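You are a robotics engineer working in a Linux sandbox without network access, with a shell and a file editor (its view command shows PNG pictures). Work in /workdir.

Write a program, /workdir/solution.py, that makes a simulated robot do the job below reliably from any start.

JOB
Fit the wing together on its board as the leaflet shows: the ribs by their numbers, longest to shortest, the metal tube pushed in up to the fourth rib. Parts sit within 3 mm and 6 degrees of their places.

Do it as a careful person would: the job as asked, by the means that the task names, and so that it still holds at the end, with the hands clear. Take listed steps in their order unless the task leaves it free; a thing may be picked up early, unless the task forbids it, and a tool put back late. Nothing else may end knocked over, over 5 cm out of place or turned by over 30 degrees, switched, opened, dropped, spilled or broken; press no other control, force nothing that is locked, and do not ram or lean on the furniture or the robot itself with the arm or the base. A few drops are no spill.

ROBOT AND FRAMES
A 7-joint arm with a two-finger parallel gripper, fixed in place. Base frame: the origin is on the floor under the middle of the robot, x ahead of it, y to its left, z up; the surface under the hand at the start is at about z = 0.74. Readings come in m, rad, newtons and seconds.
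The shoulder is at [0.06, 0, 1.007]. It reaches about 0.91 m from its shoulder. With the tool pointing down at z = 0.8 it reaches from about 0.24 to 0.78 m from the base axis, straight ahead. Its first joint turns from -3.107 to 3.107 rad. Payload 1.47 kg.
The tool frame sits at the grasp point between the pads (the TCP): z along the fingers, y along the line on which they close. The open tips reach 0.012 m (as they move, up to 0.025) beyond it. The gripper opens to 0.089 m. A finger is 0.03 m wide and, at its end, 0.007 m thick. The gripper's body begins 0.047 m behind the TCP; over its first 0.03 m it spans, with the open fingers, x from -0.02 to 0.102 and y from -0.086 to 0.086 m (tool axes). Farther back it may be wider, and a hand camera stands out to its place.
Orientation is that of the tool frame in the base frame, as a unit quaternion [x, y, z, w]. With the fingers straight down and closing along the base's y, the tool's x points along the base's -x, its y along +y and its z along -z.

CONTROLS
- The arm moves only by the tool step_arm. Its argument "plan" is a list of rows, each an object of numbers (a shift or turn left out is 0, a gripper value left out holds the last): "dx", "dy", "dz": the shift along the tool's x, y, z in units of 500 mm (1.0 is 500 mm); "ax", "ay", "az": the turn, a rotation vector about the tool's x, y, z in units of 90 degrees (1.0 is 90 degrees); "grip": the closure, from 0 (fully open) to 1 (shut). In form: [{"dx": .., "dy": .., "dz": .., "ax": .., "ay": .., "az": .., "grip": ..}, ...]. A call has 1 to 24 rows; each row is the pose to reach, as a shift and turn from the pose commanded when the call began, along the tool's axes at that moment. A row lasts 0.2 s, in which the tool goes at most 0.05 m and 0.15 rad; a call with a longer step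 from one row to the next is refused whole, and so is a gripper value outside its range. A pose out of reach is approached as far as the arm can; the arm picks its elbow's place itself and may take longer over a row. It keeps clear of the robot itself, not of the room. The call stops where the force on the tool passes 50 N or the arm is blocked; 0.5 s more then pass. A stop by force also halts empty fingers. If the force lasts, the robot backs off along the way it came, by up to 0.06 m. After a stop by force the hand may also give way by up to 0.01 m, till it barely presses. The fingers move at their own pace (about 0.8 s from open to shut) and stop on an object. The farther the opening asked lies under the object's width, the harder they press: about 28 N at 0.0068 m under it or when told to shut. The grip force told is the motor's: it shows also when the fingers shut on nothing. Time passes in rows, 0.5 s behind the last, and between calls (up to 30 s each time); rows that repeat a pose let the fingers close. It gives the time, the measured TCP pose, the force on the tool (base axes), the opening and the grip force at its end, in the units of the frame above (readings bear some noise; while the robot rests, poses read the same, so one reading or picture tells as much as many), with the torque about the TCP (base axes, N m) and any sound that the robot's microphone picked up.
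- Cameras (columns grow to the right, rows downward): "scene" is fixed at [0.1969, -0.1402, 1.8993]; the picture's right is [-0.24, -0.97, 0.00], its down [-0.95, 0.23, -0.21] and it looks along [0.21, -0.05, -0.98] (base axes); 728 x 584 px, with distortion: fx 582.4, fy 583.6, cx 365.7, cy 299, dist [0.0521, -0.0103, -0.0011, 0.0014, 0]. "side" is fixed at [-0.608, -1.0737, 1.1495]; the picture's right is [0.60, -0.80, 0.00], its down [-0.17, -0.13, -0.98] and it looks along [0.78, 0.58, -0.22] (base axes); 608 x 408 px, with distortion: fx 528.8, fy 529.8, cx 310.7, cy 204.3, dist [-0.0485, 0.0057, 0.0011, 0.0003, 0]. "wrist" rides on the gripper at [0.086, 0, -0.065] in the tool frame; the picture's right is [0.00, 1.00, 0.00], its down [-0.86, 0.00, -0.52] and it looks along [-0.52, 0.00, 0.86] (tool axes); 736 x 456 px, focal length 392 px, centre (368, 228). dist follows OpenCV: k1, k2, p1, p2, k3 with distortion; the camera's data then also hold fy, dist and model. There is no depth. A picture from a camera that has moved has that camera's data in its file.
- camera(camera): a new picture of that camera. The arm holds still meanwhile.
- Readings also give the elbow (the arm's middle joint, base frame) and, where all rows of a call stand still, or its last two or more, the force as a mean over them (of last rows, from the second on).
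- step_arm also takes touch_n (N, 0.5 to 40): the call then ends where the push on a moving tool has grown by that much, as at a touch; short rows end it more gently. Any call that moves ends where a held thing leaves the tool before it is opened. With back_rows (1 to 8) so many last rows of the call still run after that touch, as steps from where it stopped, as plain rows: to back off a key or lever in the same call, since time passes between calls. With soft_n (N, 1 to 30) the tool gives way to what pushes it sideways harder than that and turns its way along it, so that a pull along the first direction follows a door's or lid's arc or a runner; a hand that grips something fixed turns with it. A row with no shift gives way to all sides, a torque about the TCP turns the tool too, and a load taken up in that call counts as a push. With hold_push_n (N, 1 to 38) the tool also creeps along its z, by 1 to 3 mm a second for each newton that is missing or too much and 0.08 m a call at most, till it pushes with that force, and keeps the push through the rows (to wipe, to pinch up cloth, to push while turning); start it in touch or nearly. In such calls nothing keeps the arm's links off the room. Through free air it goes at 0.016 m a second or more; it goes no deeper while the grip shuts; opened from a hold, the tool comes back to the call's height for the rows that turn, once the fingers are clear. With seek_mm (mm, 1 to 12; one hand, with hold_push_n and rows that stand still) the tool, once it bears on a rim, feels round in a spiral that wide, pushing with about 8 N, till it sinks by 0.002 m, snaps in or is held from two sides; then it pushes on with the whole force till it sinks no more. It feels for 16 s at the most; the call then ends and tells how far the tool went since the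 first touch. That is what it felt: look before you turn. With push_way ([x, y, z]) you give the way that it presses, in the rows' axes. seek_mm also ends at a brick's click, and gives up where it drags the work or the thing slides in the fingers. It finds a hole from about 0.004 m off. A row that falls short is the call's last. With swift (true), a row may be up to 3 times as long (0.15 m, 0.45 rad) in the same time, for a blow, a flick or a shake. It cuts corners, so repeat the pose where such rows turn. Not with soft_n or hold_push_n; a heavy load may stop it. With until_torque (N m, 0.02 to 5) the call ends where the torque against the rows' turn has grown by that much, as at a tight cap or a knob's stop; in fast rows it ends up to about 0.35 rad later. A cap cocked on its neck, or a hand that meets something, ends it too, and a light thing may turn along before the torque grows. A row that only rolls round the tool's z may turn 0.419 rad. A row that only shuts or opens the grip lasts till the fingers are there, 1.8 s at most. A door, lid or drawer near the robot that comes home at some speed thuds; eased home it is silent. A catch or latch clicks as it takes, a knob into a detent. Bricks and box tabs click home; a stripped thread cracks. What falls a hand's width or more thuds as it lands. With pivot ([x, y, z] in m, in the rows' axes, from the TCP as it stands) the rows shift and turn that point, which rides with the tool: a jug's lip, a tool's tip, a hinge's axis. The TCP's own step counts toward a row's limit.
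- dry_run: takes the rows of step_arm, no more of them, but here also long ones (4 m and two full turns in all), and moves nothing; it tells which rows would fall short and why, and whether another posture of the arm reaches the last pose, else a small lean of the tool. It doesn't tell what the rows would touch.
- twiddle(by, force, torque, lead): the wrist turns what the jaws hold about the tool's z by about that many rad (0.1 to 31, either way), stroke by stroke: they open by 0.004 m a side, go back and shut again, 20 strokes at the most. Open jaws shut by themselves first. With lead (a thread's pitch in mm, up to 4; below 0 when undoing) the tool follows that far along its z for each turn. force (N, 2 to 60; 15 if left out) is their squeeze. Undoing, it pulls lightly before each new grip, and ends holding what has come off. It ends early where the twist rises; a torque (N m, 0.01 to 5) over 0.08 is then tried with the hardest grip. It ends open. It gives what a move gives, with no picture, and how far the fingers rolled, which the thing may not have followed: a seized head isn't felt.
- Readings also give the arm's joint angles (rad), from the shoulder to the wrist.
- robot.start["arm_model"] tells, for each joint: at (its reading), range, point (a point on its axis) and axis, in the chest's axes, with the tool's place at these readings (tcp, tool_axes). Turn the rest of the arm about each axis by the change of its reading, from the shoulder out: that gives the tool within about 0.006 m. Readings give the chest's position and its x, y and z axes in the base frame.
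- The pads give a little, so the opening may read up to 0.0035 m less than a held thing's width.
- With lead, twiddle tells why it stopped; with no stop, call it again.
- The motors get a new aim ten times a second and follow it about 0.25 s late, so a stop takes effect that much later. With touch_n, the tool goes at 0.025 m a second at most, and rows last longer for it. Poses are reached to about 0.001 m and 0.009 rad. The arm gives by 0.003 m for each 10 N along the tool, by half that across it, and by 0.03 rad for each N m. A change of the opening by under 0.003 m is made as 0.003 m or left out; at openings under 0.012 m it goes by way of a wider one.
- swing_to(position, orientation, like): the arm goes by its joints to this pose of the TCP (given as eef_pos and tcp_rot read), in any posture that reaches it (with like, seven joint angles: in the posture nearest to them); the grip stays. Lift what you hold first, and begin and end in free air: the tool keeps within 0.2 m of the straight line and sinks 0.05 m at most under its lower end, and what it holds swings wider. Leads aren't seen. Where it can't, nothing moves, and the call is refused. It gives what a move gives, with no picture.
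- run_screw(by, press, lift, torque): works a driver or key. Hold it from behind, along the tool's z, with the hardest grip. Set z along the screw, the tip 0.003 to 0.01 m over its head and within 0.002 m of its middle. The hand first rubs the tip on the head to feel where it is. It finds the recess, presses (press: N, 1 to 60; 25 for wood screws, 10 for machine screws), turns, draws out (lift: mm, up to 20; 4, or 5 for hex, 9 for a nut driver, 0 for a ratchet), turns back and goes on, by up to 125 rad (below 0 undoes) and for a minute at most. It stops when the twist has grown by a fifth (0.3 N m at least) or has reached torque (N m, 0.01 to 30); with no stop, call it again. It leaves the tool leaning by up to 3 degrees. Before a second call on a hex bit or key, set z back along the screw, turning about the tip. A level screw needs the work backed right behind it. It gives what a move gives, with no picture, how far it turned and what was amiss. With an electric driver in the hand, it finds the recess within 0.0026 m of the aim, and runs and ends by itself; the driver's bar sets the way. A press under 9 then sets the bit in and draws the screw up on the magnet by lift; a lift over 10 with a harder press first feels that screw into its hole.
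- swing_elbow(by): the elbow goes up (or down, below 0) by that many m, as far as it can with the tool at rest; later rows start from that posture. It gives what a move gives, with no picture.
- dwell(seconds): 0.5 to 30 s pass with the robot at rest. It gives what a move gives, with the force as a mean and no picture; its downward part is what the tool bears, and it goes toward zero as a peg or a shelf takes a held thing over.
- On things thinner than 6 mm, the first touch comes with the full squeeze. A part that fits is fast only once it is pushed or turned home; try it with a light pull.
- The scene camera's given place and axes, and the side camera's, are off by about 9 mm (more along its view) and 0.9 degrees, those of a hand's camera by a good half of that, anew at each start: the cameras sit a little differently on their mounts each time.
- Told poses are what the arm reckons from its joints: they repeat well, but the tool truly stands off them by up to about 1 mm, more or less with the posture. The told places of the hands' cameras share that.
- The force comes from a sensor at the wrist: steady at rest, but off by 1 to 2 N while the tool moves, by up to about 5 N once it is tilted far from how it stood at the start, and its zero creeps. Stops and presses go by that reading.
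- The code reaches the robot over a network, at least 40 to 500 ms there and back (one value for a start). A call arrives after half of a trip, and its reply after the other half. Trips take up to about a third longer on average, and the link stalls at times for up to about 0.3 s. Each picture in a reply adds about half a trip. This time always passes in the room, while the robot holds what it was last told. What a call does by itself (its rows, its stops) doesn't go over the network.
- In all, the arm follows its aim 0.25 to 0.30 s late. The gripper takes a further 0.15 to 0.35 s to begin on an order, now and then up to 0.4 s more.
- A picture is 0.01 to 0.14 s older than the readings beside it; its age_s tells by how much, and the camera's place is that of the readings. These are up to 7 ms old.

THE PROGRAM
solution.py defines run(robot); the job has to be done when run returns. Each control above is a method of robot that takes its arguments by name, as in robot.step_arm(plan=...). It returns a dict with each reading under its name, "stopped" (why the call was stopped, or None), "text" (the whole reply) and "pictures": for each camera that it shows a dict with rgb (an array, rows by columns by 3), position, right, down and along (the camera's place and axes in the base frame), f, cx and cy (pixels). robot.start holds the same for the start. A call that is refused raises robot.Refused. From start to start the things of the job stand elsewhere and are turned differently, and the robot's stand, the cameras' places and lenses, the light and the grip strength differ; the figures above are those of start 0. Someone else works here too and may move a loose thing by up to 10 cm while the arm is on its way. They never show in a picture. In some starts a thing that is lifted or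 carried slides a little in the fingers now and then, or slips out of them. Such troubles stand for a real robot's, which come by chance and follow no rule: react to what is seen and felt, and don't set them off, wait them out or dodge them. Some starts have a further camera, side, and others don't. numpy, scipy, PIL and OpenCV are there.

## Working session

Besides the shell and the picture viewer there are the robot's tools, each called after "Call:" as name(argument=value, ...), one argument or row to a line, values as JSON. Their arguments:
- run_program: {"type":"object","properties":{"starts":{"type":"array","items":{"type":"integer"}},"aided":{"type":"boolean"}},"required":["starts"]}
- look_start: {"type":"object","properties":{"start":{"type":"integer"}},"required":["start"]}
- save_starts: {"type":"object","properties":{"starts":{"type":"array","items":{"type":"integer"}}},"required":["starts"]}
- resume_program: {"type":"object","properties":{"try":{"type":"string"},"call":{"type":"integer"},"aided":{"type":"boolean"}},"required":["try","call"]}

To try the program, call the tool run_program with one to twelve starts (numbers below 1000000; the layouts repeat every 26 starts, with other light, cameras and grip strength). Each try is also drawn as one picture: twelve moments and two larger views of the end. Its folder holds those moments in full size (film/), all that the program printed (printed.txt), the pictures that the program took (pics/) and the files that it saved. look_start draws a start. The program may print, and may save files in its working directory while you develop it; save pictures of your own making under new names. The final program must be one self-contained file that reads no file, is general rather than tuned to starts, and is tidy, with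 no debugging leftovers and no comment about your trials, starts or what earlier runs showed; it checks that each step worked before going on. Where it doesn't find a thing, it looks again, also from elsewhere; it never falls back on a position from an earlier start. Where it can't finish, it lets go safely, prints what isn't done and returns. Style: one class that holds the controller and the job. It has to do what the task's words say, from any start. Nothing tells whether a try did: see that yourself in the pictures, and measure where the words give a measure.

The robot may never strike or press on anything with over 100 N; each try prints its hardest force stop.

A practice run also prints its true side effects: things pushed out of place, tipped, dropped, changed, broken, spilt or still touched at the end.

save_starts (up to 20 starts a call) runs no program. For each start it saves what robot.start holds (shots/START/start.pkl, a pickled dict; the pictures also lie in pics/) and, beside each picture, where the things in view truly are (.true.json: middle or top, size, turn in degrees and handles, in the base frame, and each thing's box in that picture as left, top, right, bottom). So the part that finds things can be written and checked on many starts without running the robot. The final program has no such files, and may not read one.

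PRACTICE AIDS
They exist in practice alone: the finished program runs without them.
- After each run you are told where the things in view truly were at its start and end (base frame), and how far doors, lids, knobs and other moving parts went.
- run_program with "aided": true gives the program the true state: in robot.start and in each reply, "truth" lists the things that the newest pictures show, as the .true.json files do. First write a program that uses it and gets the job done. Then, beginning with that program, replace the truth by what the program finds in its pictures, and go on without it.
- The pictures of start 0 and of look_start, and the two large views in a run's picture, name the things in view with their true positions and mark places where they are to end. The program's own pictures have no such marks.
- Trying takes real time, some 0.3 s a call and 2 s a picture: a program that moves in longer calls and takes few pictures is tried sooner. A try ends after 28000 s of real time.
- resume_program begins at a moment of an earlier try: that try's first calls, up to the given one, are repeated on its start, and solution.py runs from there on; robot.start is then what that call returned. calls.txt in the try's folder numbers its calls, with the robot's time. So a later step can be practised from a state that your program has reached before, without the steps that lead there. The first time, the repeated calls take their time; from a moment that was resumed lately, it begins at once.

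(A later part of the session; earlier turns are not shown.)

```bash
cd /workdir && cat src/c_find.py
```

```text
# ---------------------------------------------------------------- finding things

def on_plane(view, pixels, height):
    """Where the rays through pixels meet a level plane."""
    rays = np.c_[(pixels - view.centre) / view.focal, np.ones(len(pixels))] @ view.camera[:3, :3].T
    return view.camera[:3, 3] + rays * ((height - view.camera[2, 3]) / np.minimum(rays[:, 2], -0.05))[:, None]


def match_blocks(view, blocks):
    """The board's rough pose from the pattern of its orange blocks, or None."""
    colours = cv2.blur(view.image, (2, 2))
    red, blue = tint_of(colours)
    orange = (red > 0.4) & (blue < -0.4) & (colours[..., 0] > 0.4 * view.white) & view.free
    orange &= cv2.blur(is_paper(colours, view.white).astype(np.float32), (31, 31)) > 0.3
    _, _, stats, middles = cv2.connectedComponentsWithStats(orange.astype(np.uint8))
    spots = on_plane(view, middles[stats[:, 4] >= 5][1:], BOARD_Z + 4)[:, :2]
    if not 6 <= len(spots) <= 120:
        return None
    spots = spots[:, 0] + 1j * spots[:, 1]
    model = np.array([complex(*block.corners.mean(0)[:2]) for block in blocks])
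    best, result = 5.5, None
    for yaw in np.radians(np.arange(0, 360, 1.5)):
        shifts = (spots[:, None] - model * np.exp(1j * yaw))
        trials = shifts.ravel()
        scores = np.exp(-np.abs(shifts - trials[:, None, None]).min(2) ** 2 / 50).sum(1)
        if scores.max() > best:
            best, middle = scores.max(), trials[scores.argmax()]
            result = pose(middle.real, middle.imag, BOARD_Z, yaw)
    return result


def find_leaflet(view, board):
    """The pose of the leaflet's lower edge, at which the bare table ends beyond the board."""
    bare = np.where(is_table(view.image), 1, -1).astype(np.float32) * view.free
    points = np.array(list(product(range(-245, 246, 10), (-8, 8), [0])))
    signs = np.where((abs(points[:, 0]) < 210) & (points[:, 1] > 0), -1, 1)
    steps = np.array(list(product(range(-200, 201, 10), range(130, 360, 5), [TABLE_Z - BOARD_Z]))) @ board[:3, :3].T
    options = []
    for yaw in np.radians(np.arange(-24, 25, 2)):
        scores = read_map(view, bare, apply(board @ pose(yaw=yaw), points) + steps[:, None]) @ signs
        options.append((scores.max(), shifted(board @ pose(yaw=yaw), steps[scores.argmax()])))
    return max(options, key=lambda option: option[0])[1]


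def wing_masks(view, parts, board):
    """The pixels that may show a fitted part, and those that are sure to show its wood unless something lies on it."""
    wood, carbon = np.zeros((2, *view.free.shape), np.uint8)
    for part in parts:
        if part.fitted:
            (carbon if part.kind == 'carbon' else wood)[paint(view, part.body, view.seen @ board @ part.place) > 0] = 1
    margin = np.ones((3, 3), np.uint8)
    return cv2.dilate(wood | carbon, margin) > 0, cv2.erode(wood, margin) > cv2.dilate(carbon, margin, iterations=2)


def materials(view):
    """A map of the picture for each material: 1 where it shows, -1 where something else does, 0 where unknown."""
    colours = cv2.GaussianBlur(view.image, (0, 0), 0.7)
    table = is_table(colours) & view.free
    if table.mean() > 0.02:
        weight = cv2.blur(table.astype(np.float32), (81, 81))[..., None]
        light = cv2.blur(colours * table[..., None], (81, 81)) + 0.03 * np.median(colours[table], 0)
        colours = colours * (weight + 0.03) / light * np.exp([TABLE_TINT[0], 0, TABLE_TINT[1]]) * 115
    red, blue = tint_of(colours)
    level, warmth = colours[..., 1] / 200, red - blue
    pale = (red > -0.11) & (blue < -0.14) & (warmth > 0.1) & (level > 0.6)
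    grey = (red > -0.1) & (warmth < 0.23) & ~pale
    span = np.ones((int(16 * view.focal / (view.camera[2, 3] - BOARD_Z)) | 1,) * 2, np.uint8)
    beyond = cv2.morphologyEx((grey & view.free & (view.board == 0)).astype(np.uint8), cv2.MORPH_OPEN, span)
    beyond = cv2.morphologyEx(cv2.dilate(beyond, span), cv2.MORPH_CLOSE, span, iterations=3) > 0
    scarlet = (red > 0.5) & (blue > -0.48 * red) & (level > 0.08)
    wood = ((red > -0.02) & (warmth > 0.2) | pale) & (red < 0.72) & ~scarlet
    wood &= ~(is_paper(colours, 200) & (view.board > 0))
    masks = dict(rib=wood, edge=wood & (red < 0.27) & (level > 0.5) & (warmth < 0.8),
                 spar=wood & ((red > 0.16) | (level < 0.6)), face=wood & (red < 0.26) & (level > 0.5), tip=scarlet,
                 carbon=np.where(view.board, is_kind(colours, 'carbon', 170),
                                 grey & (level < 0.75) | (level < 0.17) & (warmth < 0.4)),
                 tube=grey & (level > np.where(view.board, 0.2, 0.35)))
    layers = {kind: np.where(mask & ~beyond, 1, -1).astype(np.float32) * view.clear for kind, mask in masks.items()}
    for kind in ('rib', 'edge', 'spar', 'face'):
        layers[kind][view.wing & (layers[kind] > 0)] = 0
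    layers['tube'] *= np.where((layers['tube'] < 0) | (view.board == 0), 1, 0.2 + 4 * view.wood).astype(np.float32)
    return layers


def lay_flat(view, layer, height, cell):
    """A map of the picture as seen from above on a level plane, and the place of the map's middle."""
    middle = on_plane(view, view.centre[None], height)[0]
    half = int(min(1.15 * np.linalg.norm(middle - view.camera[:3, 3]), 500) / cell)
    grid = np.arange(-half, half + 1) * cell
    points = np.dstack([*np.meshgrid(grid, grid), np.zeros((len(grid),) * 2)]) + middle
    return read_map(view, layer, points), middle


def find_bars(view, layer, length, width, height, least, cell=2.0):
    """Poses of rectangles that are filled with a material and have little of it round them, best first."""
    flat, middle = lay_flat(view, layer, height, cell)
    half = len(flat) // 2
    inner = [int(size / cell) | 1 for size in (length - 4, width - 2)]
    boxes = [inner, (inner[0] + 14, inner[1]), (inner[0], inner[1] + 10), (inner[0], inner[1] + 14)]
    peaks = []
    for angle in np.arange(0, 180, 1.0 if length > 10 * width else 2.0):
        turned = cv2.warpAffine(flat, cv2.getRotationMatrix2D((half, half), angle, 1), flat.shape)
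        bar, longer, wide, wider = (cv2.boxFilter(turned, -1, box, normalize=False) for box in boxes)
        fill = bar / np.prod(inner)
        score = fill - 0.15 * (longer - bar) / (14 * inner[1]) - 0.4 * (wider - wide) / (4 * inner[0])
        score[fill < least] = 0
        while score.max() > least + 0.2:
            row, column = np.unravel_index(score.argmax(), score.shape)
            place = pose(*middle, np.radians(angle)) @ pose((column - half) * cell, (row - half) * cell)
            peaks.append((score[row, column], place))
            score[max(0, row - inner[1] - 4):row + inner[1] + 5] = 0
    found = []
    for _, place in sorted(peaks, key=lambda peak: -peak[0]):
        if not any(overlap(place, length, other, length, width + 12) for other in found):
            found.append(place)
    return found


def overlap(place, length, other, other_length, reach):
    """Whether a bar lies along another one, within a reach to either side."""
    x, y, _ = apply(inverse(other) @ place, np.outer(np.linspace(-0.5, 0.5, 9), (length, 0, 0))).T
    return ((abs(x) < other_length / 2) & (abs(y) < reach)).mean() > 0.3


def bar_size(part):
    """The rectangle that a part fills when seen from above."""
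    if part.kind == 'tip':
        return 104, 24
    if part.material == 'face':
        return part.length, 12
    return part.length, 22 if part.width > 20 else min(part.width, 6)


def fit(part, guess, views, spreads, reaches=(8, 4, 2.5, 2)):
    """The pose near a guess at which a part's outline meets the pictures, and how many of its points agree."""
    values, count = adjust(views, lambda x: [view.seen @ guess @ twist(x) for view in views],
                           lambda view, relation, reach: outline_marks(view, part.shape, part.material, relation, reach),
                           spreads, reaches)
    return guess @ twist(values), count


def cover(view, layer, shape, place):
    """The area of a shape's silhouette that shows a material, less the area that does not."""
    mask = paint(view, shape, view.seen @ place, 3)
    return float((cv2.resize(mask.astype(np.float32), layer.shape[::-1], interpolation=cv2.INTER_AREA) * layer).sum())


def likeness(view, layer, shape, place):
    """1 where a material fills a shape's silhouette and is nowhere round it, 0 where nothing sets it off."""
    mask = paint(view, shape, view.seen @ place)
    ring = cv2.dilate(mask, np.ones((9, 9), np.uint8)) > cv2.dilate(mask, np.ones((5, 5), np.uint8))
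    if mask.sum() < 50 or not ring.any():
        return 0.0
    return float(layer[mask > 0].mean() - layer[ring].mean()) / 2


def right_wood(part, view, place):
    """Tells the two spars apart: the main spar is of a yellower wood than the rear one."""
    inside = (cv2.erode(paint(view, part.shape, view.seen @ place), np.ones((3, 3), np.uint8)) > 0) & view.free
    if part.kind != 'spar' or not inside.any():
        return inside.any()
    red, blue = tint_of(view.image[inside])
    return (-np.median(blue) > 1.45 * np.median(red)) == (part.name == 'main spar')


def between_ends(view, part, place, reach=60):
    """A strip's pose, moved along its length till it lies between the places where its even top face ends."""
    along = np.arange(-part.length / 2 - reach, part.length / 2 + reach + 0.1, 0.25)
    points = [[(x, y, part.height) for x in along] for y in np.linspace(-1.5, 1.5, 5)]
    pixels = project(view, apply(view.seen @ place, points))
    colours = cv2.GaussianBlur(read_image(view, pixels), (15, 1), 3).mean(0)
    looks = np.array([1.5 * colours[:, 1] / view.white, *2 * np.array(tint_of(colours + 0.08 * view.white))])
    steps = np.linalg.norm(np.gradient(looks, axis=1), axis=0) * read_mask(view.free, pixels[2])
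    rough, first = np.cumsum(np.maximum(steps - 0.015, 0)), np.arange(8 * reach + 1)
    last = first + round(part.length * 4)
    scores = steps[first] + steps[last] - 0.5 * (rough[last - 10] - rough[first + 10])
    return place @ pose(along[scores.argmax()] + part.length / 2)


def slid(views, part, place, reach=120):
    """A wooden strip's pose, moved along its length till it covers most wood; its notches are all alike."""
    length, shifts = round(part.length), np.arange(-reach, reach + 1)
    points = apply(place, [[(x - length / 2, 0, 0.4 * part.height) for x in range(-reach, length + reach + 1)]])
    wood = np.cumsum(sum(read_map(view, materials(view)['rib'], points)[0] for view in views))
    return place @ pose(shifts[np.argmax(wood[length:] - wood[:-length] - 0.05 * abs(shifts))])


def laid(view, part, middle, surface):
    """The pose of a part on a surface, with its middle on the camera's line of sight through another pose."""
    sight = middle[:3, 3] - view.camera[:3, 3]
    return raised(shifted(middle, sight * (surface + part.height / 2 - middle[2, 3]) / sight[2]), -part.height / 2)


def measure(part, guess, views, surfaces):
    """A part's pose from a wide and a close view; it is tried on each surface, and both ways round if they differ."""
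    if part.kind in ('carbon', 'tube'):
        place = settle(part, guess, views, surfaces, [0.7, 0.4, 0, 0, 0, 4])
        return between_ends(views[1], part, place, 14) if part.kind == 'carbon' else place
    options = []
    for surface, turn in product(surfaces, (0, np.pi)):
        place = start = laid(views[0], part, guess, surface) @ pose(yaw=turn)
        if part.kind in ('spar', 'edge'):
            place, _ = fit(part, place, views, [4, 3, 4, 1, 40, 20], (14, 8, 4))
            place, _ = fit(part, slid(views, part, place), views, [4, 3, 4, 1, 40, 20], (8, 4, 2.5))
            options.append(fit(part, place, views[1:], [2, 1, 1, 40 if part.kind == 'spar' else 1, 5, 5], (3, 2, 2)))
        else:
            place, _ = fit(part, place, views[1:], [4, 4, 0.01, 0.01, 0.01, 40], (14, 14, 8, 4, 2.5, 2))
            mismatch = np.linalg.norm((start - place)[:2, 3])
            options.append((place, fit(part, place, views, [1, 1, 0.01, 0.01, 0.01, 5], (3, 2))[1] - 5 * mismatch))
    return max(options, key=lambda option: option[1])[0]


def support(part, place, view):
    """How many points of a part's outline a picture bears out."""
    return fit(part, place, [view], [2, 1, 1, 1, 5, 5], (2, 2))[1]


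def settle(part, guess, views, surfaces, strides):
    """The pose near a guess at which a part's silhouette covers most of its material; it needs no sharp outline."""
    layers = [materials(view)[part.material] for view in views]

    def score(option):
        return sum(cover(view, layer, part.shape, option) for view, layer in zip(views, layers))

    def refined(place):
        for size, stride in product((6, 6, 3, 3, 3, 1.5, 1.5, 1), np.diag(strides)[np.nonzero(strides)]):
            place = max((place @ twist(step * stride) for step in (0, size, -size)), key=score)
        return place

    places = sorted((laid(views[0], part, guess, surface) for surface in surfaces), key=score)
    return max(map(refined, places[-2:]), key=score)


def roll_of(place):
    return np.arctan2(place[2, 1], place[2, 2])


def in_wing(views, shape, place):
    """Whether a shape's silhouettes lie mainly on parts that are fitted."""
    masks = [(paint(view, shape, view.seen @ place) > 0) & view.free for view in views]
    return np.mean([view.wing[mask].sum() / max(1, mask.sum()) for view, mask in zip(views, masks)]) > 0.7


def identify(parts, wide, guess, views, surfaces):
    """The posture and pose that best explain a loose thing, which may have fallen over or lie aslant.

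    Also returns the share of the outline that the pictures bear out.
    """
    def trial(posture, start):
        roll = 200 if posture.width > 20 or posture.kind == 'rib' and posture.roll else 5
        place, count = fit(posture, start, views, [4, 3, 4, roll, 40, 20], (14, 14, 8, 4, 2.5, 2))
        edge_on = posture.material == 'face' and abs(posture.roll + roll_of(place)) < 0.5
        wrong = edge_on or abs(roll_of(place)) > 1.15 or in_wing(views, posture.shape, place)
        return 0 if wrong else count, posture, place

    options = [trial(posture, laid(wide, posture, guess, surface) @ pose(yaw=turn))
               for part in parts for posture in (part, *part.fallen) for surface in surfaces for turn in (0, np.pi)]
    options.sort(key=lambda option: -option[0])
    for _, posture, place in options[:3]:
        options += [trial(posture, place @ pose(step)) for step in (-24, -12, 0, 12, 24)]
        if posture.kind in ('spar', 'edge'):
            options += [trial(posture, slid(views, posture, place) @ pose(yaw=turn)) for turn in (0, np.pi)]
    count, posture, place = max(options, key=lambda option: option[0])
    return posture, place, count / max(1, sum(len(outline(view, posture.shape, view.seen @ place)[0]) for view in views))


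def crowding(view, part, place):
    """For each spot along a part, the share of the room for the fingers that something else takes up."""
    shares = {}
    for spot in part.spots:
        middle, width, _ = section(part, spot)
        points = apply(place, [(spot + x, middle + side * (width / 2 + y), 0)
                               for x in range(-16, 17, 4) for y in (4, 7, 10, 14) for side in (-1, 1)])
        colours = colours_at(view, points)
        shares[spot] = 1 - (is_table(colours) | is_paper(colours, view.white)).mean()
    return shares


def open_side(view, part, place):
    """The side of a part, 1 or -1, on which there is much more bare table than on the other, or else 0."""
    points = np.array(list(product(np.linspace(-0.45, 0.45, 19) * part.length, part.width / 2 + np.array([5, 9, 13]), [0])))
    left, right = (is_table(colours_at(view, apply(place, points * (1, side, 1)))).mean() for side in (1, -1))
    return np.sign(left - right) * (abs(left - right) > 0.3)


def clings(part, before, after, place, height):
    """Whether the wood beside a part has come along with it, when the part was lifted between two views."""
    points = apply(place, list(product(range(-140, 141, 2), (-34, -28, -22, -16, -10, 10, 16, 22, 28, 34), [0])))
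    signs = []
    for view, lift, own in ((before, 0, 0), (after, 0, height), (after, height, height)):
        itself = cv2.dilate(paint(view, part.shape, view.seen @ raised(place, own)), np.ones((13, 13), np.uint8))
        pixels = project(view, apply(view.seen, points + (0, 0, lift))).astype(np.float32)[None]
        signs.append(cv2.remap(materials(view)['rib'] * (itself == 0), pixels[..., 0], pixels[..., 1], cv2.INTER_NEAREST)[0])
    was, stayed, came = np.array(signs)[:, np.all(signs, 0)]
    return 1.3 * (came != was).sum() + 8 < (stayed != was).sum()


def upright(part, place):
    """A fitted pose without its roll, which the fingers take out, and without a pitch that is mere noise."""
    yaw, pitch, _ = Rotation.from_matrix(place[:3, :3]).as_euler('ZYX')
    middle = pose(*apply(place, (0, 0, part.height / 2)), yaw, pitch if abs(pitch) > 0.015 else 0)
    return middle @ pose(z=-part.height / 2)


def as_gripped(part, posture, place):
    """The posture, with its pose, that the fingers will hold when they close on a part that lies so."""
    if part.kind == 'tip' and place[2, 2] < 0.997:
        held = part if len(part.blocked) % 2 else posture_of(part, 0.0)
        held.pose = place
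        return held
    slant = 0.4 if part.width > 20 else 0.25
    if abs(posture.roll + roll_of(place)) < slant:
        posture, place = part, place @ posture.offset
    if abs(roll_of(place)) > slant:
        roll = posture.roll + roll_of(place)
    elif posture.roll < -2 and place[2, 3] > BOARD_Z + 8:
        roll = -np.pi / 2
    else:
        posture.pose = upright(posture, place)
        return posture
    held = posture_of(part, roll)
    held.pose = place @ posture.offset @ inverse(held.offset)
    return held


RACK = SimpleNamespace(material='rib', shape=prism(box_outline(100, 4), 0, -106, 106))


def fit_rack(views, guess):
    """The rack's pose, and for each view a map of the wood that shows beyond its floor."""
    rack, _ = fit(RACK, raised(guess, TABLE_Z - guess[2, 3]), views, [4, 4, 0.01, 0.01, 0.01, 30], (12, 6, 3, 2))
    return rack, [materials(view)['rib'] * (paint(view, RACK.shape, view.seen @ rack) == 0) for view in views]


def rack_moved(view, rack):
    """Whether the rack has slid so far that another rib may stand where one was seen."""
    wood = materials(view)['rib']
    return np.argmax([cover(view, wood, RACK.shape, rack @ pose(shift)) for shift in (0, -26, 26)]) > 0


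def read_rack(views, layers, rack, ribs):
    """The ribs that stand in the rack, each with its pose; they are told apart by their lengths."""
    scores, places = np.zeros((2, 8, len(ribs))), {}
    for way, slot_number, number in np.ndindex(scores.shape):
        guess = rack @ pose(26 * slot_number - 91, 0, RACK_Z - TABLE_Z, (way - 0.5) * np.pi)
        place, _ = fit(ribs[number], guess, views, [2, 1, 0.01, 0.01, 0.01, 8], (6, 2.5))
        places[way, slot_number, number] = place
        scores[way, slot_number, number] = sum(cover(view, layer, ribs[number].shape, place)
                                               for view, layer in zip(views, layers))
    scores[scores.max(2).sum(1).argmax()] += 40
    found = []
    for slot_number in range(8):
        way, number = np.unravel_index(scores[:, slot_number].argmax(), (2, len(ribs)))
        if scores[way, slot_number, number] > 150:
            found.append((ribs[number], places[way, slot_number, number]))
    return found


def find_stray(views, layers, rack, rib, others):
    """The pose of a rib that stands anywhere in the rack among the others, or None."""
    layers = [layer * ~np.any([cv2.dilate(paint(view, other.shape, view.seen @ other.pose), np.ones((5, 5), np.uint8))
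                               for other in others] + [0 * layer], 0) for view, layer in zip(views, layers)]
    steps = np.array(list(product(np.arange(-108, 109, 1.5), range(-54, 55, 3), [0]))) @ rack[:3, :3].T
    options = []
    for yaw in np.radians(np.arange(80, 101, 2.5)):
        place = rack @ pose(z=RACK_Z - TABLE_Z, yaw=yaw)
        points = apply(place, rib.shape.samples[::4, 0] * [0.98, 0, 0.9] + [0, 0, 1]) + steps[:, None]
        scores = sum(read_map(view, layer, points).mean(1) for view, layer in zip(views, layers))
        options.append((scores.max(), shifted(place, steps[scores.argmax()])))
    score, place = max(options, key=lambda option: option[0])
    return fit(rib, place, views, [3, 2, 1, 0.01, 10, 20], (6, 3, 2))[0] if score > 0.12 else None
```

```bash
cd /workdir && cat src/b_vision.py
```

```text
# ---------------------------------------------------------------- pictures

TABLE_TINT = np.array([-0.28, -0.21])


def tint_of(colours):
    """Log ratios of red and of blue to green."""
    logs = np.log(colours + 4)
    return logs[..., 0] - logs[..., 1], logs[..., 2] - logs[..., 1]


def white_balance(rgb):
    """Gains that give the green table its true tint, or None if the picture shows no table."""
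    colours = cv2.blur(rgb, (5, 5))[::4, ::4].reshape(-1, 3).astype(np.float32)
    red, blue = tint_of(colours)
    green = (red < -0.06) & (blue < -0.08) & (red + blue < -0.33) & (colours[:, 1] > 40)
    if green.mean() < 0.05:
        return None
    shift = TABLE_TINT - [np.median(red[green]), np.median(blue[green])]
    return np.exp([shift[0], 0, shift[1]]).astype(np.float32)


def is_table(colours):
    red, blue = tint_of(colours)
    return (red < -0.1) & (blue < -0.05) & (colours[..., 1] > 12)


def is_paper(colours, white):
    """Whether colours can be those of the board's paper, which looks warmer in the shade of wood."""
    red, blue = tint_of(colours)
    level = colours[..., 1] / white
    return (red - blue < np.interp(level, (0.35, 0.85), (0.47, 0.19))) & (red > -0.13) & (level > 0.16)


def is_kind(colours, kind, white):
    """Whether colours can be those of a part of this kind."""
    red, blue = tint_of(colours)
    if kind == 'sheet':
        return is_paper(colours, white)
    if kind == 'block':
        return (red > 0.3) & (red - blue > 0.7)
    if kind == 'tip':
        return (red > 0.5) & (blue > -0.4) & (colours[..., 0] > 0.25 * white)
    if kind == 'carbon':
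        level = colours[..., 1] / white
        return (red > -0.1) & (red - blue < np.interp(level, (0.15, 0.3), (0.2, 0.08))) & (level < 0.7)
    if kind == 'tube':
        return (red > -0.1) & (red - blue < 0.2)
    if kind == 'face':
        return (red > 0) & (red < 0.26) & (red - blue > 0.25) & (colours[..., 1] > 0.45 * white)
    if kind == 'edge':
        return (red > -0.04) & (red < 0.3) & (red - blue > 0.12) & (colours[..., 1] > 0.2 * white)
    return (red > 0.02) & (red < 0.62) & (red - blue > 0.25)


def make_view(picture, position, opening, gains):
    """A picture with the tool's pose; the picture's axes tell the tool's turn more finely than the readings."""
    axes = Rotation.from_matrix(np.array([picture['right'], picture['down'], picture['along']]).T).as_matrix()
    tool = pose(*position)
    tool[:3, :3] = axes @ CAMERA[:3, :3].T
    rgb = np.asarray(picture['rgb']).astype(np.float32)
    image = rgb * gains
    burnt = (rgb[..., 0] > 248) & (image[..., 2] < 0.85 * image[..., 1])
    image[burnt, 0] = np.maximum(image[burnt, 0], 1.08 * image[burnt, 1])
    table = is_table(cv2.blur(image, (3, 3)))
    white = min(250.0, 1.75 * np.median(image[..., 1][table])) if table.mean() > 0.01 else 200.0
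    return SimpleNamespace(image=image, camera=tool @ CAMERA, tool=tool, opening=opening, white=white,
                           focal=picture['f'], centre=np.array([picture['cx'], picture['cy']]) - 0.5)


def project(view, points):
    """Pixels of points that are given in the camera's frame."""
    return points[..., :2] / np.maximum(points[..., 2:], 5) * view.focal + view.centre


def paint(view, shape, relation, scale=1):
    """The mask of a shape whose pose in the camera's frame is relation."""
    mask = np.zeros(np.array(view.image.shape[:2]) * scale, np.uint8)
    for face in shape.faces:
        points = apply(relation, face)
        if points[:, 2].min() < 10:
            points = clip_near(points)
        if len(points):
            pixels = (project(view, points) + 0.5) * scale - 0.5
            cv2.fillPoly(mask, [np.round(pixels * 16).astype(np.int32)], 1, shift=4)
    return mask


def clip_near(points, near=10):
    kept = []
    for a, b in zip(points, np.roll(points, -1, 0)):
        if a[2] >= near:
            kept.append(a)
        if (a[2] >= near) != (b[2] >= near):
            kept.append(a + (b - a) * (near - a[2]) / (b[2] - a[2]))
    return np.array(kept)


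def unhidden(view, mount):
    """The mask of the pixels that the fingers leave free."""
    end, half = fingertip(view.opening), view.opening / 2
    fingers = [prism([(side * half, end), (side * (half + 7.5), end), (side * (half + 9), end - 17),
                      (side * (half + 13), end - 17), (side * (half + 24), end - 70), (side * half, end - 70)],
                     0, -15.5, 15.5, 50) for side in (-1, 1)]
    mask = paint(view, joined(fingers), inverse(CAMERA @ mount))
    mask[[0, -1]] = 0
    free = cv2.dilate(mask, np.ones((9, 9), np.uint8)) == 0
    free[:2], free[-2:], free[:, :2], free[:, -2:] = False, False, False, False
    return free


def read_mask(mask, pixels):
    """A mask's values at pixels; False outside the picture."""
    cells = np.round(pixels).astype(int)
    inside = (cells >= 0).all(-1) & (cells < mask.shape[::-1]).all(-1)
    cells = np.where(inside[..., None], cells, 0)
    return inside & (mask[cells[..., 1], cells[..., 0]] > 0)


def read_image(view, pixels):
    pixels = pixels.astype(np.float32)
    return cv2.remap(view.image, pixels[..., 0], pixels[..., 1], cv2.INTER_LINEAR, borderMode=cv2.BORDER_REPLICATE)


def read_map(view, layer, points):
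    """A map's values where the picture shows a table of points; 0 outside the picture."""
    pixels = project(view, apply(view.seen, points)).astype(np.float32)
    return cv2.remap(layer, pixels[..., 0], pixels[..., 1], cv2.INTER_LINEAR)


def colours_at(view, points):
    return read_image(view, project(view, apply(view.seen, points))[None])[0]


def crosswise(view, points, directions, relation):
    """Pixels of points on edges, and unit vectors across those edges in the picture."""
    pixels = project(view, apply(relation, points))
    along = project(view, apply(relation, points + 0.1 * directions)) - pixels
    along /= np.linalg.norm(along, axis=1)[:, None] + 1e-12
    return pixels, along[:, ::-1] * [1, -1]


def outline(view, shape, relation):
    """The visible points of a shape's outline: in its frame, as pixels, and their outward normals."""
    eye = inverse(relation)[:3, 3]
    points, directions, first, second = shape.samples.transpose(1, 0, 2)
    rim = ((eye - points) * first).sum(1) * ((eye - points) * second).sum(1) < 0
    rim &= apply(relation, points)[:, 2] > 20
    points = points[rim]
    pixels, normals = crosswise(view, points, directions[rim], relation)
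    mask = paint(view, shape, relation, 2)
    ahead, behind = (read_mask(mask, (pixels + side * normals) * 2 + 0.5) for side in (1.2, -1.2))
    normals[ahead] *= -1
    keep = (ahead != behind) & read_mask(view.free, pixels)
    return points[keep], pixels[keep], normals[keep]


def profiles(view, pixels, normals, offsets, spread=1):
    """Colours along the normals, and whether the fingers leave them free."""
    spots = pixels[:, None] + normals[:, None] * offsets[:, None]
    sideways = (normals[:, ::-1] * [1, -1])[:, None]
    colours = np.mean([read_image(view, spots + k * sideways) for k in range(-spread, spread + 1)], 0)
    return colours, read_mask(view.free, spots)


NO_MARKS = np.zeros((0, 3)), np.zeros((0, 2)), np.zeros((0, 2))


def contrast(inner, outer):
    """Weights that tell two lights apart, mainly by tint, as shading changes their brightness."""
    change, mean = outer - inner, outer + inner
    share = (change * mean).sum(-1, keepdims=True) / ((mean * mean).sum(-1, keepdims=True) + 1e-12)
    weights = change - 0.96 * share * mean
    return weights, np.maximum((weights * change).sum(-1), 1e-12)


def outline_marks(view, shape, kind, relation, reach):
    """Points of a shape's outline, each with the nearest place where the picture shows that outline."""
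    points, pixels, normals = outline(view, shape, relation)
    if not len(points):
        return NO_MARKS
    offsets = np.arange(-reach - 4, reach + 4.1, 0.5)
    colours, free = profiles(view, pixels, normals, offsets)
    body = is_kind(colours, kind, view.white) & free
    if kind == 'tip':
        ground = colours[..., 0] - colours[..., 1] < 0.15 * view.white
    elif kind in ('face', 'carbon'):
        ground = ~body
    elif kind == 'sheet':
        ground = is_table(colours) | is_kind(colours, 'rib', view.white)
    else:
        ground = is_table(colours) | is_paper(colours, view.white) & read_mask(view.board, pixels)[:, None]
        if kind == 'tube':
            ground |= is_kind(colours, 'rib', view.white)
        else:
            body &= ~ground
    ground &= free & ~body
    light = (colours / 255) ** 2.2
    at = np.arange(8, len(offsets) - 8)
    steep = contrast(np.roll(light, 2, 1), np.roll(light, -2, 1))[1]
    edge = (steep[:, at] >= steep[:, at - 1]) & (steep[:, at] > steep[:, at + 1])
    edge &= steep[:, at] > 0.12 * contrast(light[:, at - 6], light[:, at + 6])[1]
    edge &= (ground[:, at + 4] | ground[:, at + 7]) & (body[:, at - 3] | body[:, at - 6]) & ~ground[:, at - 3]
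    found = edge.any(1)
    best = at[np.where(edge, np.abs(offsets[at]), np.inf).argmin(1)][found]
    window = np.take_along_axis(light[found], (best[:, None] + np.arange(-5, 6))[..., None], 1)
    inner, outer = window[:, :2].mean(1), window[:, -2:].mean(1)
    weights, total = contrast(inner, outer)
    level = ((window - inner[:, None]) * weights[:, None]).sum(2) / total[:, None]
    shift = offsets[best] - 2.75 + 0.5 * (1 - np.clip(2 * level - 0.5, 0, 1)).sum(1)
    return points[found], pixels[found] + normals[found] * shift[:, None], normals[found]


def line_marks(view, lines, relation, reach):
    """Points of the printed lines, each with the place where the picture shows a line."""
    pixels, normals = crosswise(view, lines[:, 0], lines[:, 1], relation)
    keep = read_mask(view.free, pixels) & (apply(relation, lines[:, 0])[:, 2] > 20)
    if not keep.any():
        return NO_MARKS
    points, pixels, normals = lines[keep, 0], pixels[keep], normals[keep]
    offsets = np.arange(-reach - 4, reach + 4.1, 0.5)
    colours, free = profiles(view, pixels, normals, offsets, 3)
    red = colours[..., 0]
    paper = is_paper(colours, view.white) & free
    depth = np.minimum(red[:, :-14], red[:, 14:]) - red[:, 7:-7]
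    depth *= paper[:, :-14] & paper[:, 14:] & (np.abs(red[:, :-14] - red[:, 14:]) < 0.06 * view.white)
    depth *= colours[:, 7:-7, 2] > red[:, 7:-7] - 0.04 * view.white
    best, rows = depth.argmax(1), np.arange(len(depth))
    window = np.take_along_axis(red, best[:, None] + np.arange(15), 1)
    ink = np.clip(np.linspace(window[:, 0], window[:, -1], 15, axis=1) - window, 0, None) ** 2
    shift = offsets[best] + 0.5 * (ink * np.arange(15)).sum(1) / (ink.sum(1) + 1e-6)
    found = depth[rows, best] > 0.03 * view.white
    return points[found], (pixels + normals * shift[:, None])[found], normals[found]


def adjust(views, relate, gauge, spreads, reaches):
    """Fits unknowns so that a model meets the pictures.

    relate(unknowns) gives the model's pose in each camera's frame, gauge(view, relation, reach) the marks,
    and spreads how far each unknown may be from zero.  Also returns how many marks agree.
    """
    spreads = np.array(spreads, float)
    unknowns = np.zeros(len(spreads))

    def misses(values):
        return np.concatenate([((project(view, apply(relation, points)) - pixels) * normals).sum(1)
                               for view, relation, (points, pixels, normals) in zip(views, relate(values), marks)])

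    for reach in reaches:
        marks = [gauge(view, relation, reach) for view, relation in zip(views, relate(unknowns))]
        now = misses(unknowns)
        slopes = np.array([misses(unknowns + step) - now for step in np.eye(len(spreads)) * 0.1]).T * 10
        step = np.zeros(len(spreads))
        for scale in np.geomspace(reach, reach / 5, 5):
            weighted = slopes.T / (1 + ((now + slopes @ step) / scale) ** 2)
            step = -np.linalg.solve(weighted @ slopes + np.diag(spreads ** -2), weighted @ now + unknowns / spreads ** 2)
        unknowns = unknowns + step
    return unknowns, int((np.abs(misses(unknowns)) < 1.0).sum())
```

```bash
cd /workdir && cat src/a_geometry.py; cat src/x_dev.py
```

```text
"""Assembles the glider wing on its building board.

Lengths are in mm and poses are 4 x 4 matrices.  The board's frame has its origin in the middle
of the top face, x (u) from root to tip and y (v) toward the leading edge.  A part's frame has
its origin in the middle of its underside, x along it and y across it, where the fingers close.
"""
from copy import copy
from itertools import product
from types import SimpleNamespace

import cv2
import numpy as np
from scipy.spatial.transform import Rotation

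TABLE_Z = 740.0
BOARD_Z = 760.0
RACK_Z = 744.0
REST_Z = 752.0
SHOULDER = np.array([60.0, 0.0, 1007.0])
FULL_OPENING = 88.9
CAMERA_TILT = 0.5429
CRUISE_Z = 865.0
TIPPING = 1.134
ATTEMPTS = 14
LOOKOUTS = ((425, 20), (320, -110), (0, 60), (620, 160), (560, -140), (380, 260), (-425, 20), (-320, -110), (0, -120),
            (-600, 120))
SHIFTS = ((0, 0), (0.7, 0), (-0.7, 0), (0, 0), (1.4, 0), (-1.4, 0), (0, 1), (0, -1), (2.6, 0), (-2.6, 0))
POKES = ((0, 0), (0, 1.4), (0, -1.4), (0, 2.8), (0, 4.2), (0, 5.6), (1.2, 0.7), (-1.2, 0.7), (1.2, -0.7), (-1.2, -0.7),
         (0, -2.8))


# ---------------------------------------------------------------- poses

def pose(x=0.0, y=0.0, z=0.0, yaw=0.0, pitch=0.0, roll=0.0):
    matrix = np.eye(4)
    matrix[:3, :3] = Rotation.from_euler('ZYX', [yaw, pitch, roll]).as_matrix()
    matrix[:3, 3] = x, y, z
    return matrix


def twist(step):
    """The pose made of a shift (mm) and a rotation vector (mrad)."""
    matrix = np.eye(4)
    matrix[:3, :3] = cv2.Rodrigues(np.array(step[3:], float) / 1000)[0]
    matrix[:3, 3] = step[:3]
    return matrix


def untwist(matrix):
    return np.r_[matrix[:3, 3], Rotation.from_matrix(matrix[:3, :3]).as_rotvec() * 1000]


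def inverse(matrix):
    result = np.eye(4)
    result[:3, :3] = matrix[:3, :3].T
    result[:3, 3] = -matrix[:3, :3].T @ matrix[:3, 3]
    return result


def apply(matrix, points):
    return np.asarray(points, float) @ matrix[:3, :3].T + matrix[:3, 3]


def shifted(matrix, step):
    result = matrix.copy()
    result[:3, 3] += step
    return result


def raised(matrix, height):
    return shifted(matrix, (0, 0, height))


def wrap(angle):
    return (angle + np.pi) % (2 * np.pi) - np.pi


def heading_of(matrix):
    return np.arctan2(matrix[1, 0], matrix[0, 0])


def bearing_of(point):
    return np.arctan2(point[1] - SHOULDER[1], point[0] - SHOULDER[0])


def aligned(matrix, other):
    """A pose, turned end for end if that makes it head the same way as another."""
    return matrix @ pose(yaw=np.pi * (matrix[:3, 0] @ other[:3, 0] < 0))


def hand(point, heading, lean=0.0, roll=0.0):
    """The tool pointing down, its camera toward heading and its fingers leaning that way."""
    return pose(*point, heading, -lean, np.pi + roll)


def fingertip(opening):
    """How far the fingertips reach beyond the TCP."""
    return np.sqrt(55.0 ** 2 - (35.465 - (FULL_OPENING - opening) / 2) ** 2) - 30.0


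CAMERA = pose(86, 0, -65, 0, -CAMERA_TILT) @ pose(yaw=np.pi / 2)
HAND = np.array([(0, 0, 25), (115, 25, -60), (115, -25, -60), (115, 0, -110), (0, 70, -50), (0, -70, -50),
                 (0, 0, -150), (0, 0, -300)])


def aimed(tool, point, distance):
    """The tool's pose, shifted so that the camera looks straight at a point."""
    return shifted(tool, point - apply(tool @ CAMERA, (0, 0, distance)))


def viewpoint(point, distance, heading, lean):
    return aimed(hand(point, heading, lean), point, distance)


def strain(tool):
    """How hard a pose is for the arm: 0 when easy, over 1 at the end of its reach or of its wrist's turn."""
    wrist = apply(tool, (0, 0, -247)) - SHOULDER
    axial = wrist @ tool[:3, 2]
    stretch = np.hypot(axial, np.sqrt(wrist @ wrist - axial ** 2) - 76)
    turn = abs(wrap(heading_of(tool) - bearing_of(tool[:3, 3])))
    return max(0.0, (stretch - 600) / 40, (230 - stretch) / 40, (turn - 2.3) / 0.6) ** 2 + 10 * (stretch > 644)


def intrusion(tool, width, points):
    """How deep the deepest of some points lies under or between the fingers, as they go round a part of this width."""
    x, y, z = apply(inverse(tool), points).T
    return np.min([17 - abs(x), width / 2 + 12 - abs(y), fingertip(width) - z], 0).max(initial=0)


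def path(start, end, stride):
    """Poses from start to end, a row apart, turning the way that the wrist's last joint allows."""
    ends = []
    for matrix in (start, end):
        yaw, pitch, roll = Rotation.from_matrix(matrix[:3, :3]).as_euler('ZYX')
        bearing = bearing_of(matrix[:3, 3])
        ends.append(np.r_[matrix[:3, 3], bearing + wrap(yaw - bearing), pitch, roll % (2 * np.pi)])
    change = ends[1] - ends[0]
    turn = abs(change[3]) * 0.4 + np.linalg.norm(change[3:]) * 0.6 + np.linalg.norm(change[4:]) * 0.5
    count = int(np.ceil(max(np.linalg.norm(change[:3]) / stride, turn / 0.14, 1e-6)))
    return [pose(*(ends[0] + change * (k + 1) / count)) for k in range(count)]


def trail(start, targets, stride):
    """Poses from start through all targets."""
    poses = [start]
    for target in targets:
        if np.abs(target - poses[-1]).max() > 1e-6:
            poses += path(poses[-1], target, stride)
    return poses[1:] or [start]


def nearest_on_path(poses, point):
    """The pose along a path of poses that lies nearest to a point."""
    options = []
    for start, end in zip(poses, poses[1:]):
        step = untwist(inverse(start) @ end)
        share = apply(inverse(start), point) @ step[:3] / max(step[:3] @ step[:3], 1e-9)
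        options.append(start @ twist(step * np.clip(share, 0, 1)))
    return min(options, key=lambda option: np.linalg.norm(option[:3, 3] - point))


# ---------------------------------------------------------------- shapes

def prism(outline, axis, low, high, spacing=2.5):
    """A polygon drawn out along an axis, with sample points on all its edges."""
    outline = np.array(outline, float)
    sides = np.roll(outline, -1, 0) - outline
    turn = np.sign(np.sum(outline[:, 0] * sides[:, 1] - outline[:, 1] * sides[:, 0]))
    normals = np.insert(turn * sides[:, ::-1] * [1, -1], axis, 0, 1)
    normals /= np.linalg.norm(normals, axis=1)[:, None]
    near, far = np.insert(outline, axis, low, 1), np.insert(outline, axis, high, 1)
    cap = np.eye(3)[axis]
    faces, samples = [near, far], []
    for i in range(len(outline)):
        j = (i + 1) % len(outline)
        faces.append(np.array([near[i], near[j], far[j], far[i]]))
        for a, b, first, second in ((near[i], near[j], normals[i], -cap), (far[i], far[j], normals[i], cap),
                                    (near[i], far[i], normals[i], normals[i - 1])):
            length = np.linalg.norm(b - a)
            count = max(1, round(length / (spacing if length > 30 else spacing / 2)) - 1)
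            for share in (np.arange(count) + 1) / (count + 1):
                samples.append([a + (b - a) * share, (b - a) / length, first, second])
    return SimpleNamespace(faces=faces, samples=np.array(samples), corners=np.vstack([near, far]))


def moved(shape, matrix):
    samples = shape.samples @ matrix[:3, :3].T
    samples[:, 0] += matrix[:3, 3]
    return SimpleNamespace(faces=[apply(matrix, face) for face in shape.faces], samples=samples,
                           corners=apply(matrix, shape.corners))


def joined(shapes):
    return SimpleNamespace(faces=[face for shape in shapes for face in shape.faces],
                           samples=np.vstack([shape.samples for shape in shapes]),
                           corners=np.vstack([shape.corners for shape in shapes]))


def slot(middle, width, mouth, floor):
    """Corners of a square slot, from low x to high x."""
    a, b = middle - width / 2, middle + width / 2
    return [(a, mouth), (a, floor), (b, floor), (b, mouth)]


def chord(u):
    return 190 - 6 * (u + 159) / 44


def spar_shape(height, sweep):
    top = []
    for x in np.arange(-154, 155, 44) / np.cos(sweep):
        top += [(x - 3.1, height), (x - 2.2, height - 2), (x - 2.2, height / 2),
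                (x + 2.2, height / 2), (x + 2.2, height - 2), (x + 3.1, height)]
    bottom = [(-166, 0)] + slot(-44, 9.2, 0, 3) + [(168, 0)]
    return prism(bottom + [(168, height)] + top[::-1] + [(-166, height)], 1, -2, 2)


def rib_top(c, x):
    s = ((c - 34) / 2 + 10.65 - x) / c
    return 1.4 * c * (0.2969 * np.sqrt(s) - 0.126 * s - 0.3516 * s ** 2 + 0.2843 * s ** 3 - 0.1015 * s ** 4)


def rib_shape(c):
    half, main = (c - 34) / 2, 0.22 * c - 6.35
    notch, floor = main + 20, rib_top(c, main + 20) - 9
    bottom = [(-half, 0)] + slot(main - 0.4 * c, 4.8, 0, 6) + slot(main, 4.6, 0, 7) + [(half, 0)]
    nose = [(x, rib_top(c, x)) for x in np.linspace(half, notch + 4.2, 4)]
    dip = [(notch + 3.25, floor + 7), (notch + 3.25, floor), (notch - 3.25, floor), (notch - 3.25, floor + 7.5)]
    back = [(x, rib_top(c, x)) for x in np.linspace(notch - 4.2, -half, 13)]
    return prism(bottom + nose + dip + back, 1, -2, 2)


def tip_shape(low=0.0):
    flat = slot(-32.6, 5.4, 15, 2.5) + slot(26.1, 4.6, 15, 2.5) + slot(46.1, 7.5, 15, 6)
    arc = [(55.25, 15), (55.1, 9), (54, 4.4), (52, 0.6), (48, -3.5), (44, -6.25), (40, -8.3), (30, -11.6),
           (20, -13.55), (10, -14.65)]
    return prism(flat + arc + [(0, -15)] + [(-x, y) for x, y in arc[::-1]], 2, low, 16)


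def box_outline(width, height):
    return [(-width / 2, 0), (width / 2, 0), (width / 2, height), (-width / 2, height)]


def make_part(name, kind, body, place, tips, spots, rolls=(), face=None):
    """A part with its place on the board.

    tips is the height above its underside to which the fingertips go, spots are the points along it where
    the fingers find room at that place, and rolls are the angles by which it can fall over.
    """
    length, width, height = np.ptp(body.corners, axis=0)
    part = SimpleNamespace(name=name, kind=kind, material=kind, body=body, shape=face or body, place=place,
                           length=length, width=width, height=height, roll=0.0, offset=np.eye(4),
                           tips=tips, spots={spot: abs(spot - spots[0]) / 150 for spot in spots}, crowding={},
                           balance=0.05 * length * (kind == 'rib'), crosswise=False,
                           pose=None, hint=None, last_seen=None, blocked=[], open_side=0, fitted=False)
    part.fallen = [posture_of(part, roll) for roll in np.radians(rolls)]
    return part


def resting(body, roll):
    """The pose that rolls a body and lays it centred on the plane z = 0."""
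    _, y, z = apply(pose(roll=roll), body.corners).T
    return pose(0, -(y.min() + y.max()) / 2, -z.min(), roll=roll)


def posture_of(part, roll):
    """A part that has rolled by an angle, as a part of its own; its place is where it can be laid down."""
    posture = copy(part)
    posture.roll, posture.offset, posture.tips = roll, resting(part.body, roll), None
    posture.body = posture.shape = moved(part.body, posture.offset)
    _, posture.width, posture.height = np.ptp(posture.body.corners, axis=0)
    posture.spots = {part.balance + step: abs(step) / 100 + 2 * (abs(step) > 9)
                     for step in range(-168, 169, 8 if part.kind == 'rib' else 24)
                     if abs(part.balance + step) < part.length / 2 + 5}
    if part.kind == 'spar':
        posture.material = 'rib'
        posture.place = pose(-5, 6, 8, roll=0.45) if abs(roll) > 2.5 else part.place
    elif part.kind == 'tip':
        posture.tips, posture.place = 5, pose(100, -99)
    elif part.kind == 'tube':
        posture.place = pose(0, 152, TABLE_Z - BOARD_Z)
    elif part.kind == 'rib' and roll:
        side, (u, v, _) = 2 * np.sign(roll), part.place[:3, 3]
        posture.place = pose(np.clip(u + 12, -140, 140), v - 7, 13, np.pi / 2)
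        if abs(roll) > 0.7:
            posture.material = 'face'
            posture.shape = moved(prism(part.body.faces[0][:, ::2], 1, side - 0.01, side + 0.01), posture.offset)
    elif part.kind != 'rib':
        posture.crosswise, posture.place = True, pose(-5, -7, 12.6, -np.pi / 2, 0.0296)
        posture.spots = {135: 0, -135: 0, 150: 0.3, -150: 0.3, 0: 4}
    return posture


def section(part, spot):
    """The middle and the width of a part where the fingers close on it, and the height that their tips go to."""
    x, y, z = part.body.samples[:, 0].T
    near = abs(x - spot) < 15
    y, z = y[near], z[near]
    tips = z.min() - 1 if np.ptp(y) > 10 else max(z.min() - 1, z.max() - 14)
    return (y.min() + y.max()) / 2, np.ptp(y), tips if part.tips is None else part.tips


def make_parts():
    """The parts in the leaflet's order."""
    nose = prism([(-4.5, 0), (3, 0), (4.5, 2), (4.5, 5.5), (1.8, 10.2), (-4.5, 14)], 0, -167, 167)
    wedge = prism([(11, 0), (11, 8), (-11, 4), (-11, 0)], 0, -167, 167)
    tube = prism([(4 * np.cos(a), 4 + 4 * np.sin(a)) for a in np.arange(16) * np.pi / 8], 0, -85, 85)
    spar_spots, edge_spots = (0, -18, 24, 55, -72, 80, -103, 103), (0, -24, 24, -55, 55, -80, 80, -103, 103)
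    ribs = [make_part(f'rib {i + 1}', 'rib', rib_shape(chord(u)), pose(u, 46.35 - 0.22 * chord(u), 0, np.pi / 2),
                      7, (max(0, 10 - 3 * i), -6), (90, -90, 50, -50, 25, -25))
            for i, u in enumerate(range(-159, 150, 44))]
    return [
        make_part('main spar', 'spar', spar_shape(14, 0), pose(-5, 40), 4, spar_spots, (90, -90, 180)),
        make_part('rear spar', 'spar', spar_shape(12, 0.05449), pose(-5, -27.6, 0, 0.05449), 3.5, spar_spots,
                  (90, -90, 180)),
        make_part('leading edge', 'edge', nose, pose(-5, 82.82, 0, -0.03816), 0.5, edge_spots, (90, -120)),
        make_part('trailing edge', 'edge', wedge, pose(-5, -70.68, 0, 0.09787), -1.2, edge_spots, (90, -90)),
        *ribs,
        make_part('carbon spar', 'carbon', prism(box_outline(6, 9), 0, -160, 160), pose(-5, 60, 12.5, 0, 0.021),
                  2, (0, -44, 44, -88, 88), (90,)),
        make_part('tip block', 'tip', tip_shape(), pose(166.7, 13.9, 0, np.pi / 2), 11, (0,), face=tip_shape(15.99)),
        make_part('tube', 'tube', tube, pose(-114, 13, 8), -1, (-28, -12))]


def jig_blocks(parts):
    """The orange blocks that are glued to the board."""
    def block(length, top, at):
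        return moved(prism([(0, 0), (5, 0), (5, top), (1.5, top), (0, top - 1.5)], 0, -length / 2, length / 2), at)

    blocks = []
    for part in parts[:4]:
        top = 7 if part.height > 10 else 4.5
        for x in np.array([-132, 132]) / part.place[0, 0]:
            for turn in (0, np.pi):
                blocks.append(block(12, top, part.place @ pose(x, yaw=turn) @ pose(y=part.width / 2 + 0.35)))
        if part.kind == 'spar':
            blocks.append(moved(prism(box_outline(16, 2.6), 0, -4, 4), part.place @ pose(-44)))
        else:
            for turn in (-np.pi / 2, np.pi / 2):
                blocks.append(block(part.width, top, part.place @ pose(yaw=turn) @ pose(y=167.5)))
    return blocks + [block(16, 7, pose(182.4, 14, 0, -np.pi / 2))]


def plan_lines():
    """Sample points and directions on the lines that are printed on the board."""
    ends = [((u, 40 + 0.28 * chord(u), 0), (u, 40 - 0.72 * chord(u), 0)) for u in range(-159, 150, 44)]
    ends += [((-170, 40 + k * chord(-170), 0), (160, 40 + k * chord(160), 0)) for k in (0, -0.4, 0.28, -0.72)]
    samples = []
    for a, b in np.array(ends, float):
        length = np.linalg.norm(b - a)
        samples += [[a + (b - a) * s / length - [0, 0.17, 0], (b - a) / length] for s in np.arange(1.5, length, 3)]
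    return np.array(samples)


import pickle, time, traceback, zlib, base64
np.set_printoptions(suppress=True, linewidth=220, precision=2)


def show(m):
    return f"{m[:3, 3].round(1)} ypr{np.degrees(Rotation.from_matrix(m[:3, :3]).as_euler('ZYX')).round(1)}"


class Enough(Exception):
    pass


class Dev(WingBuilder):
    shots = 0
    troubles = 0
    log = None
    drops = {}

    def out(self, *a):
        if self.log is None:
            self.log = open('log.txt', 'w')
        print(*a, file=self.log, flush=True)

    def note(self, *a):
        self.out(f"[{self.reply['time_s']:.0f}]", *a)

    def trouble(self, part, trouble):
        self.note('TROUBLE', part.name, trouble)
        self.troubles += 1
        if self.troubles >= LIMIT:
            self.robot.camera(camera='scene')
            raise Enough('dev limit')

    def trace(self, target, options):
        r = self.reply
        e = untwist(inverse(target) @ self.measured())
        t = r['text'].split('\n')
        extra = [l for l in t if not any(l.startswith(k) for k in ('time_s', 'eef_pos', 'tcp_rot', 'ft_force', 'moment', 'opening', 'grasp_force', 'joint angles', 'elbow', 'chest', 'joints allow', 'mean force'))]
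        self.out(f"   ~{r['time_s']:.1f} at {target[:3, 3].round(1)} h{np.degrees(heading_of(target)):.0f} e{e.round(1)} F{r['ft_force']} M{r['moment']} o{r['opening'] * 1000:.1f} g{r['grasp_force']} {options or ''} {' | '.join(extra)[:260]}")

    def keep(self, picture):
        self.shots += 1
        v = make_view(picture, self.measured()[:3, 3], 0, 1)
        self.out(f"   #pic {self.shots} e{untwist(inverse(self.aim) @ v.tool).round(1)} j{self.reply['joint angles']}")
        pickle.dump(dict(picture=picture, position=self.measured()[:3, 3], aim=self.aim, opening=self.opening(), mount=self.mount, board=self.board, gains=self.gains, held=self.held,
                         parts=[(p.name, p.pose, p.fitted) for p in self.parts], time=self.reply['time_s'], rest_z=self.rest_z, rack=self.rack, leaflet=self.leaflet), open(f'p{self.shots}.pkl', 'wb'))

    def carry(self, part, place):
        if self.drops.get(part.name) and any(part is p for p in self.parts):
            share = self.drops[part.name].pop()
            tool = place @ inverse(self.held)
            poses = self.route(tool, BOARD_Z + (24 if part.kind in ('spar', 'edge') else 35) + tool[2, 3] - place[2, 3], (), 30)
            n = max(1, int(len(poses) * share) - 2)
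            self.follow(poses[:n])
            self.follow(poses[n:n + 3] or [self.aim], part.width + 14)
            self.set_opening(0)
            self.note('DROPPED', part.name, share)
            raise RuntimeError('dropped on purpose')
        super().carry(part, place)


LIMIT = 5
STATE = None
DROPS = None
EXPERIMENT = None


def run(robot):
    try:
        d = Dev(robot)
        if STATE:
            s = pickle.loads(base64.b64decode(STATE))
            d.mount, d.board, d.bench, d.gains, d.rest_z = s['mount'], s['board'], s['board'], s['gains'], s.get('rest_z', REST_Z)
            d.rack, d.leaflet = s.get('rack'), s.get('leaflet')
            todo = []
            for p, (_, at, fitted) in zip(d.parts, s['parts']):
                p.fitted = fitted
                if not fitted:
                    todo.append(p)
                    p.pose = at if len(todo) > 1 else None
            todo[0].last_seen = d.aim[:2, 3]
            install = d.install
            done = [p.name for p in d.parts if p.fitted]
            def some(part):
                if part.name in done:
                    return done.remove(part.name)
                if part.name in [p.name for p in todo[s["count"]:]]:
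                    raise Enough('enough')
                install(part)
            d.install = some
        if DROPS:
            rng = np.random.default_rng(zlib.crc32(repr(robot.start['eef_pos']).encode()))
            d.drops = {}
            for name in DROPS(rng):
                d.drops.setdefault(str(name), []).append(round(float(rng.uniform(0.05, 0.95)), 2))
            print('drops', d.drops)
        EXPERIMENT(d) if EXPERIMENT else d.work()
    except Enough as e:
        print(e)
    except Exception:
        traceback.print_exc()
```

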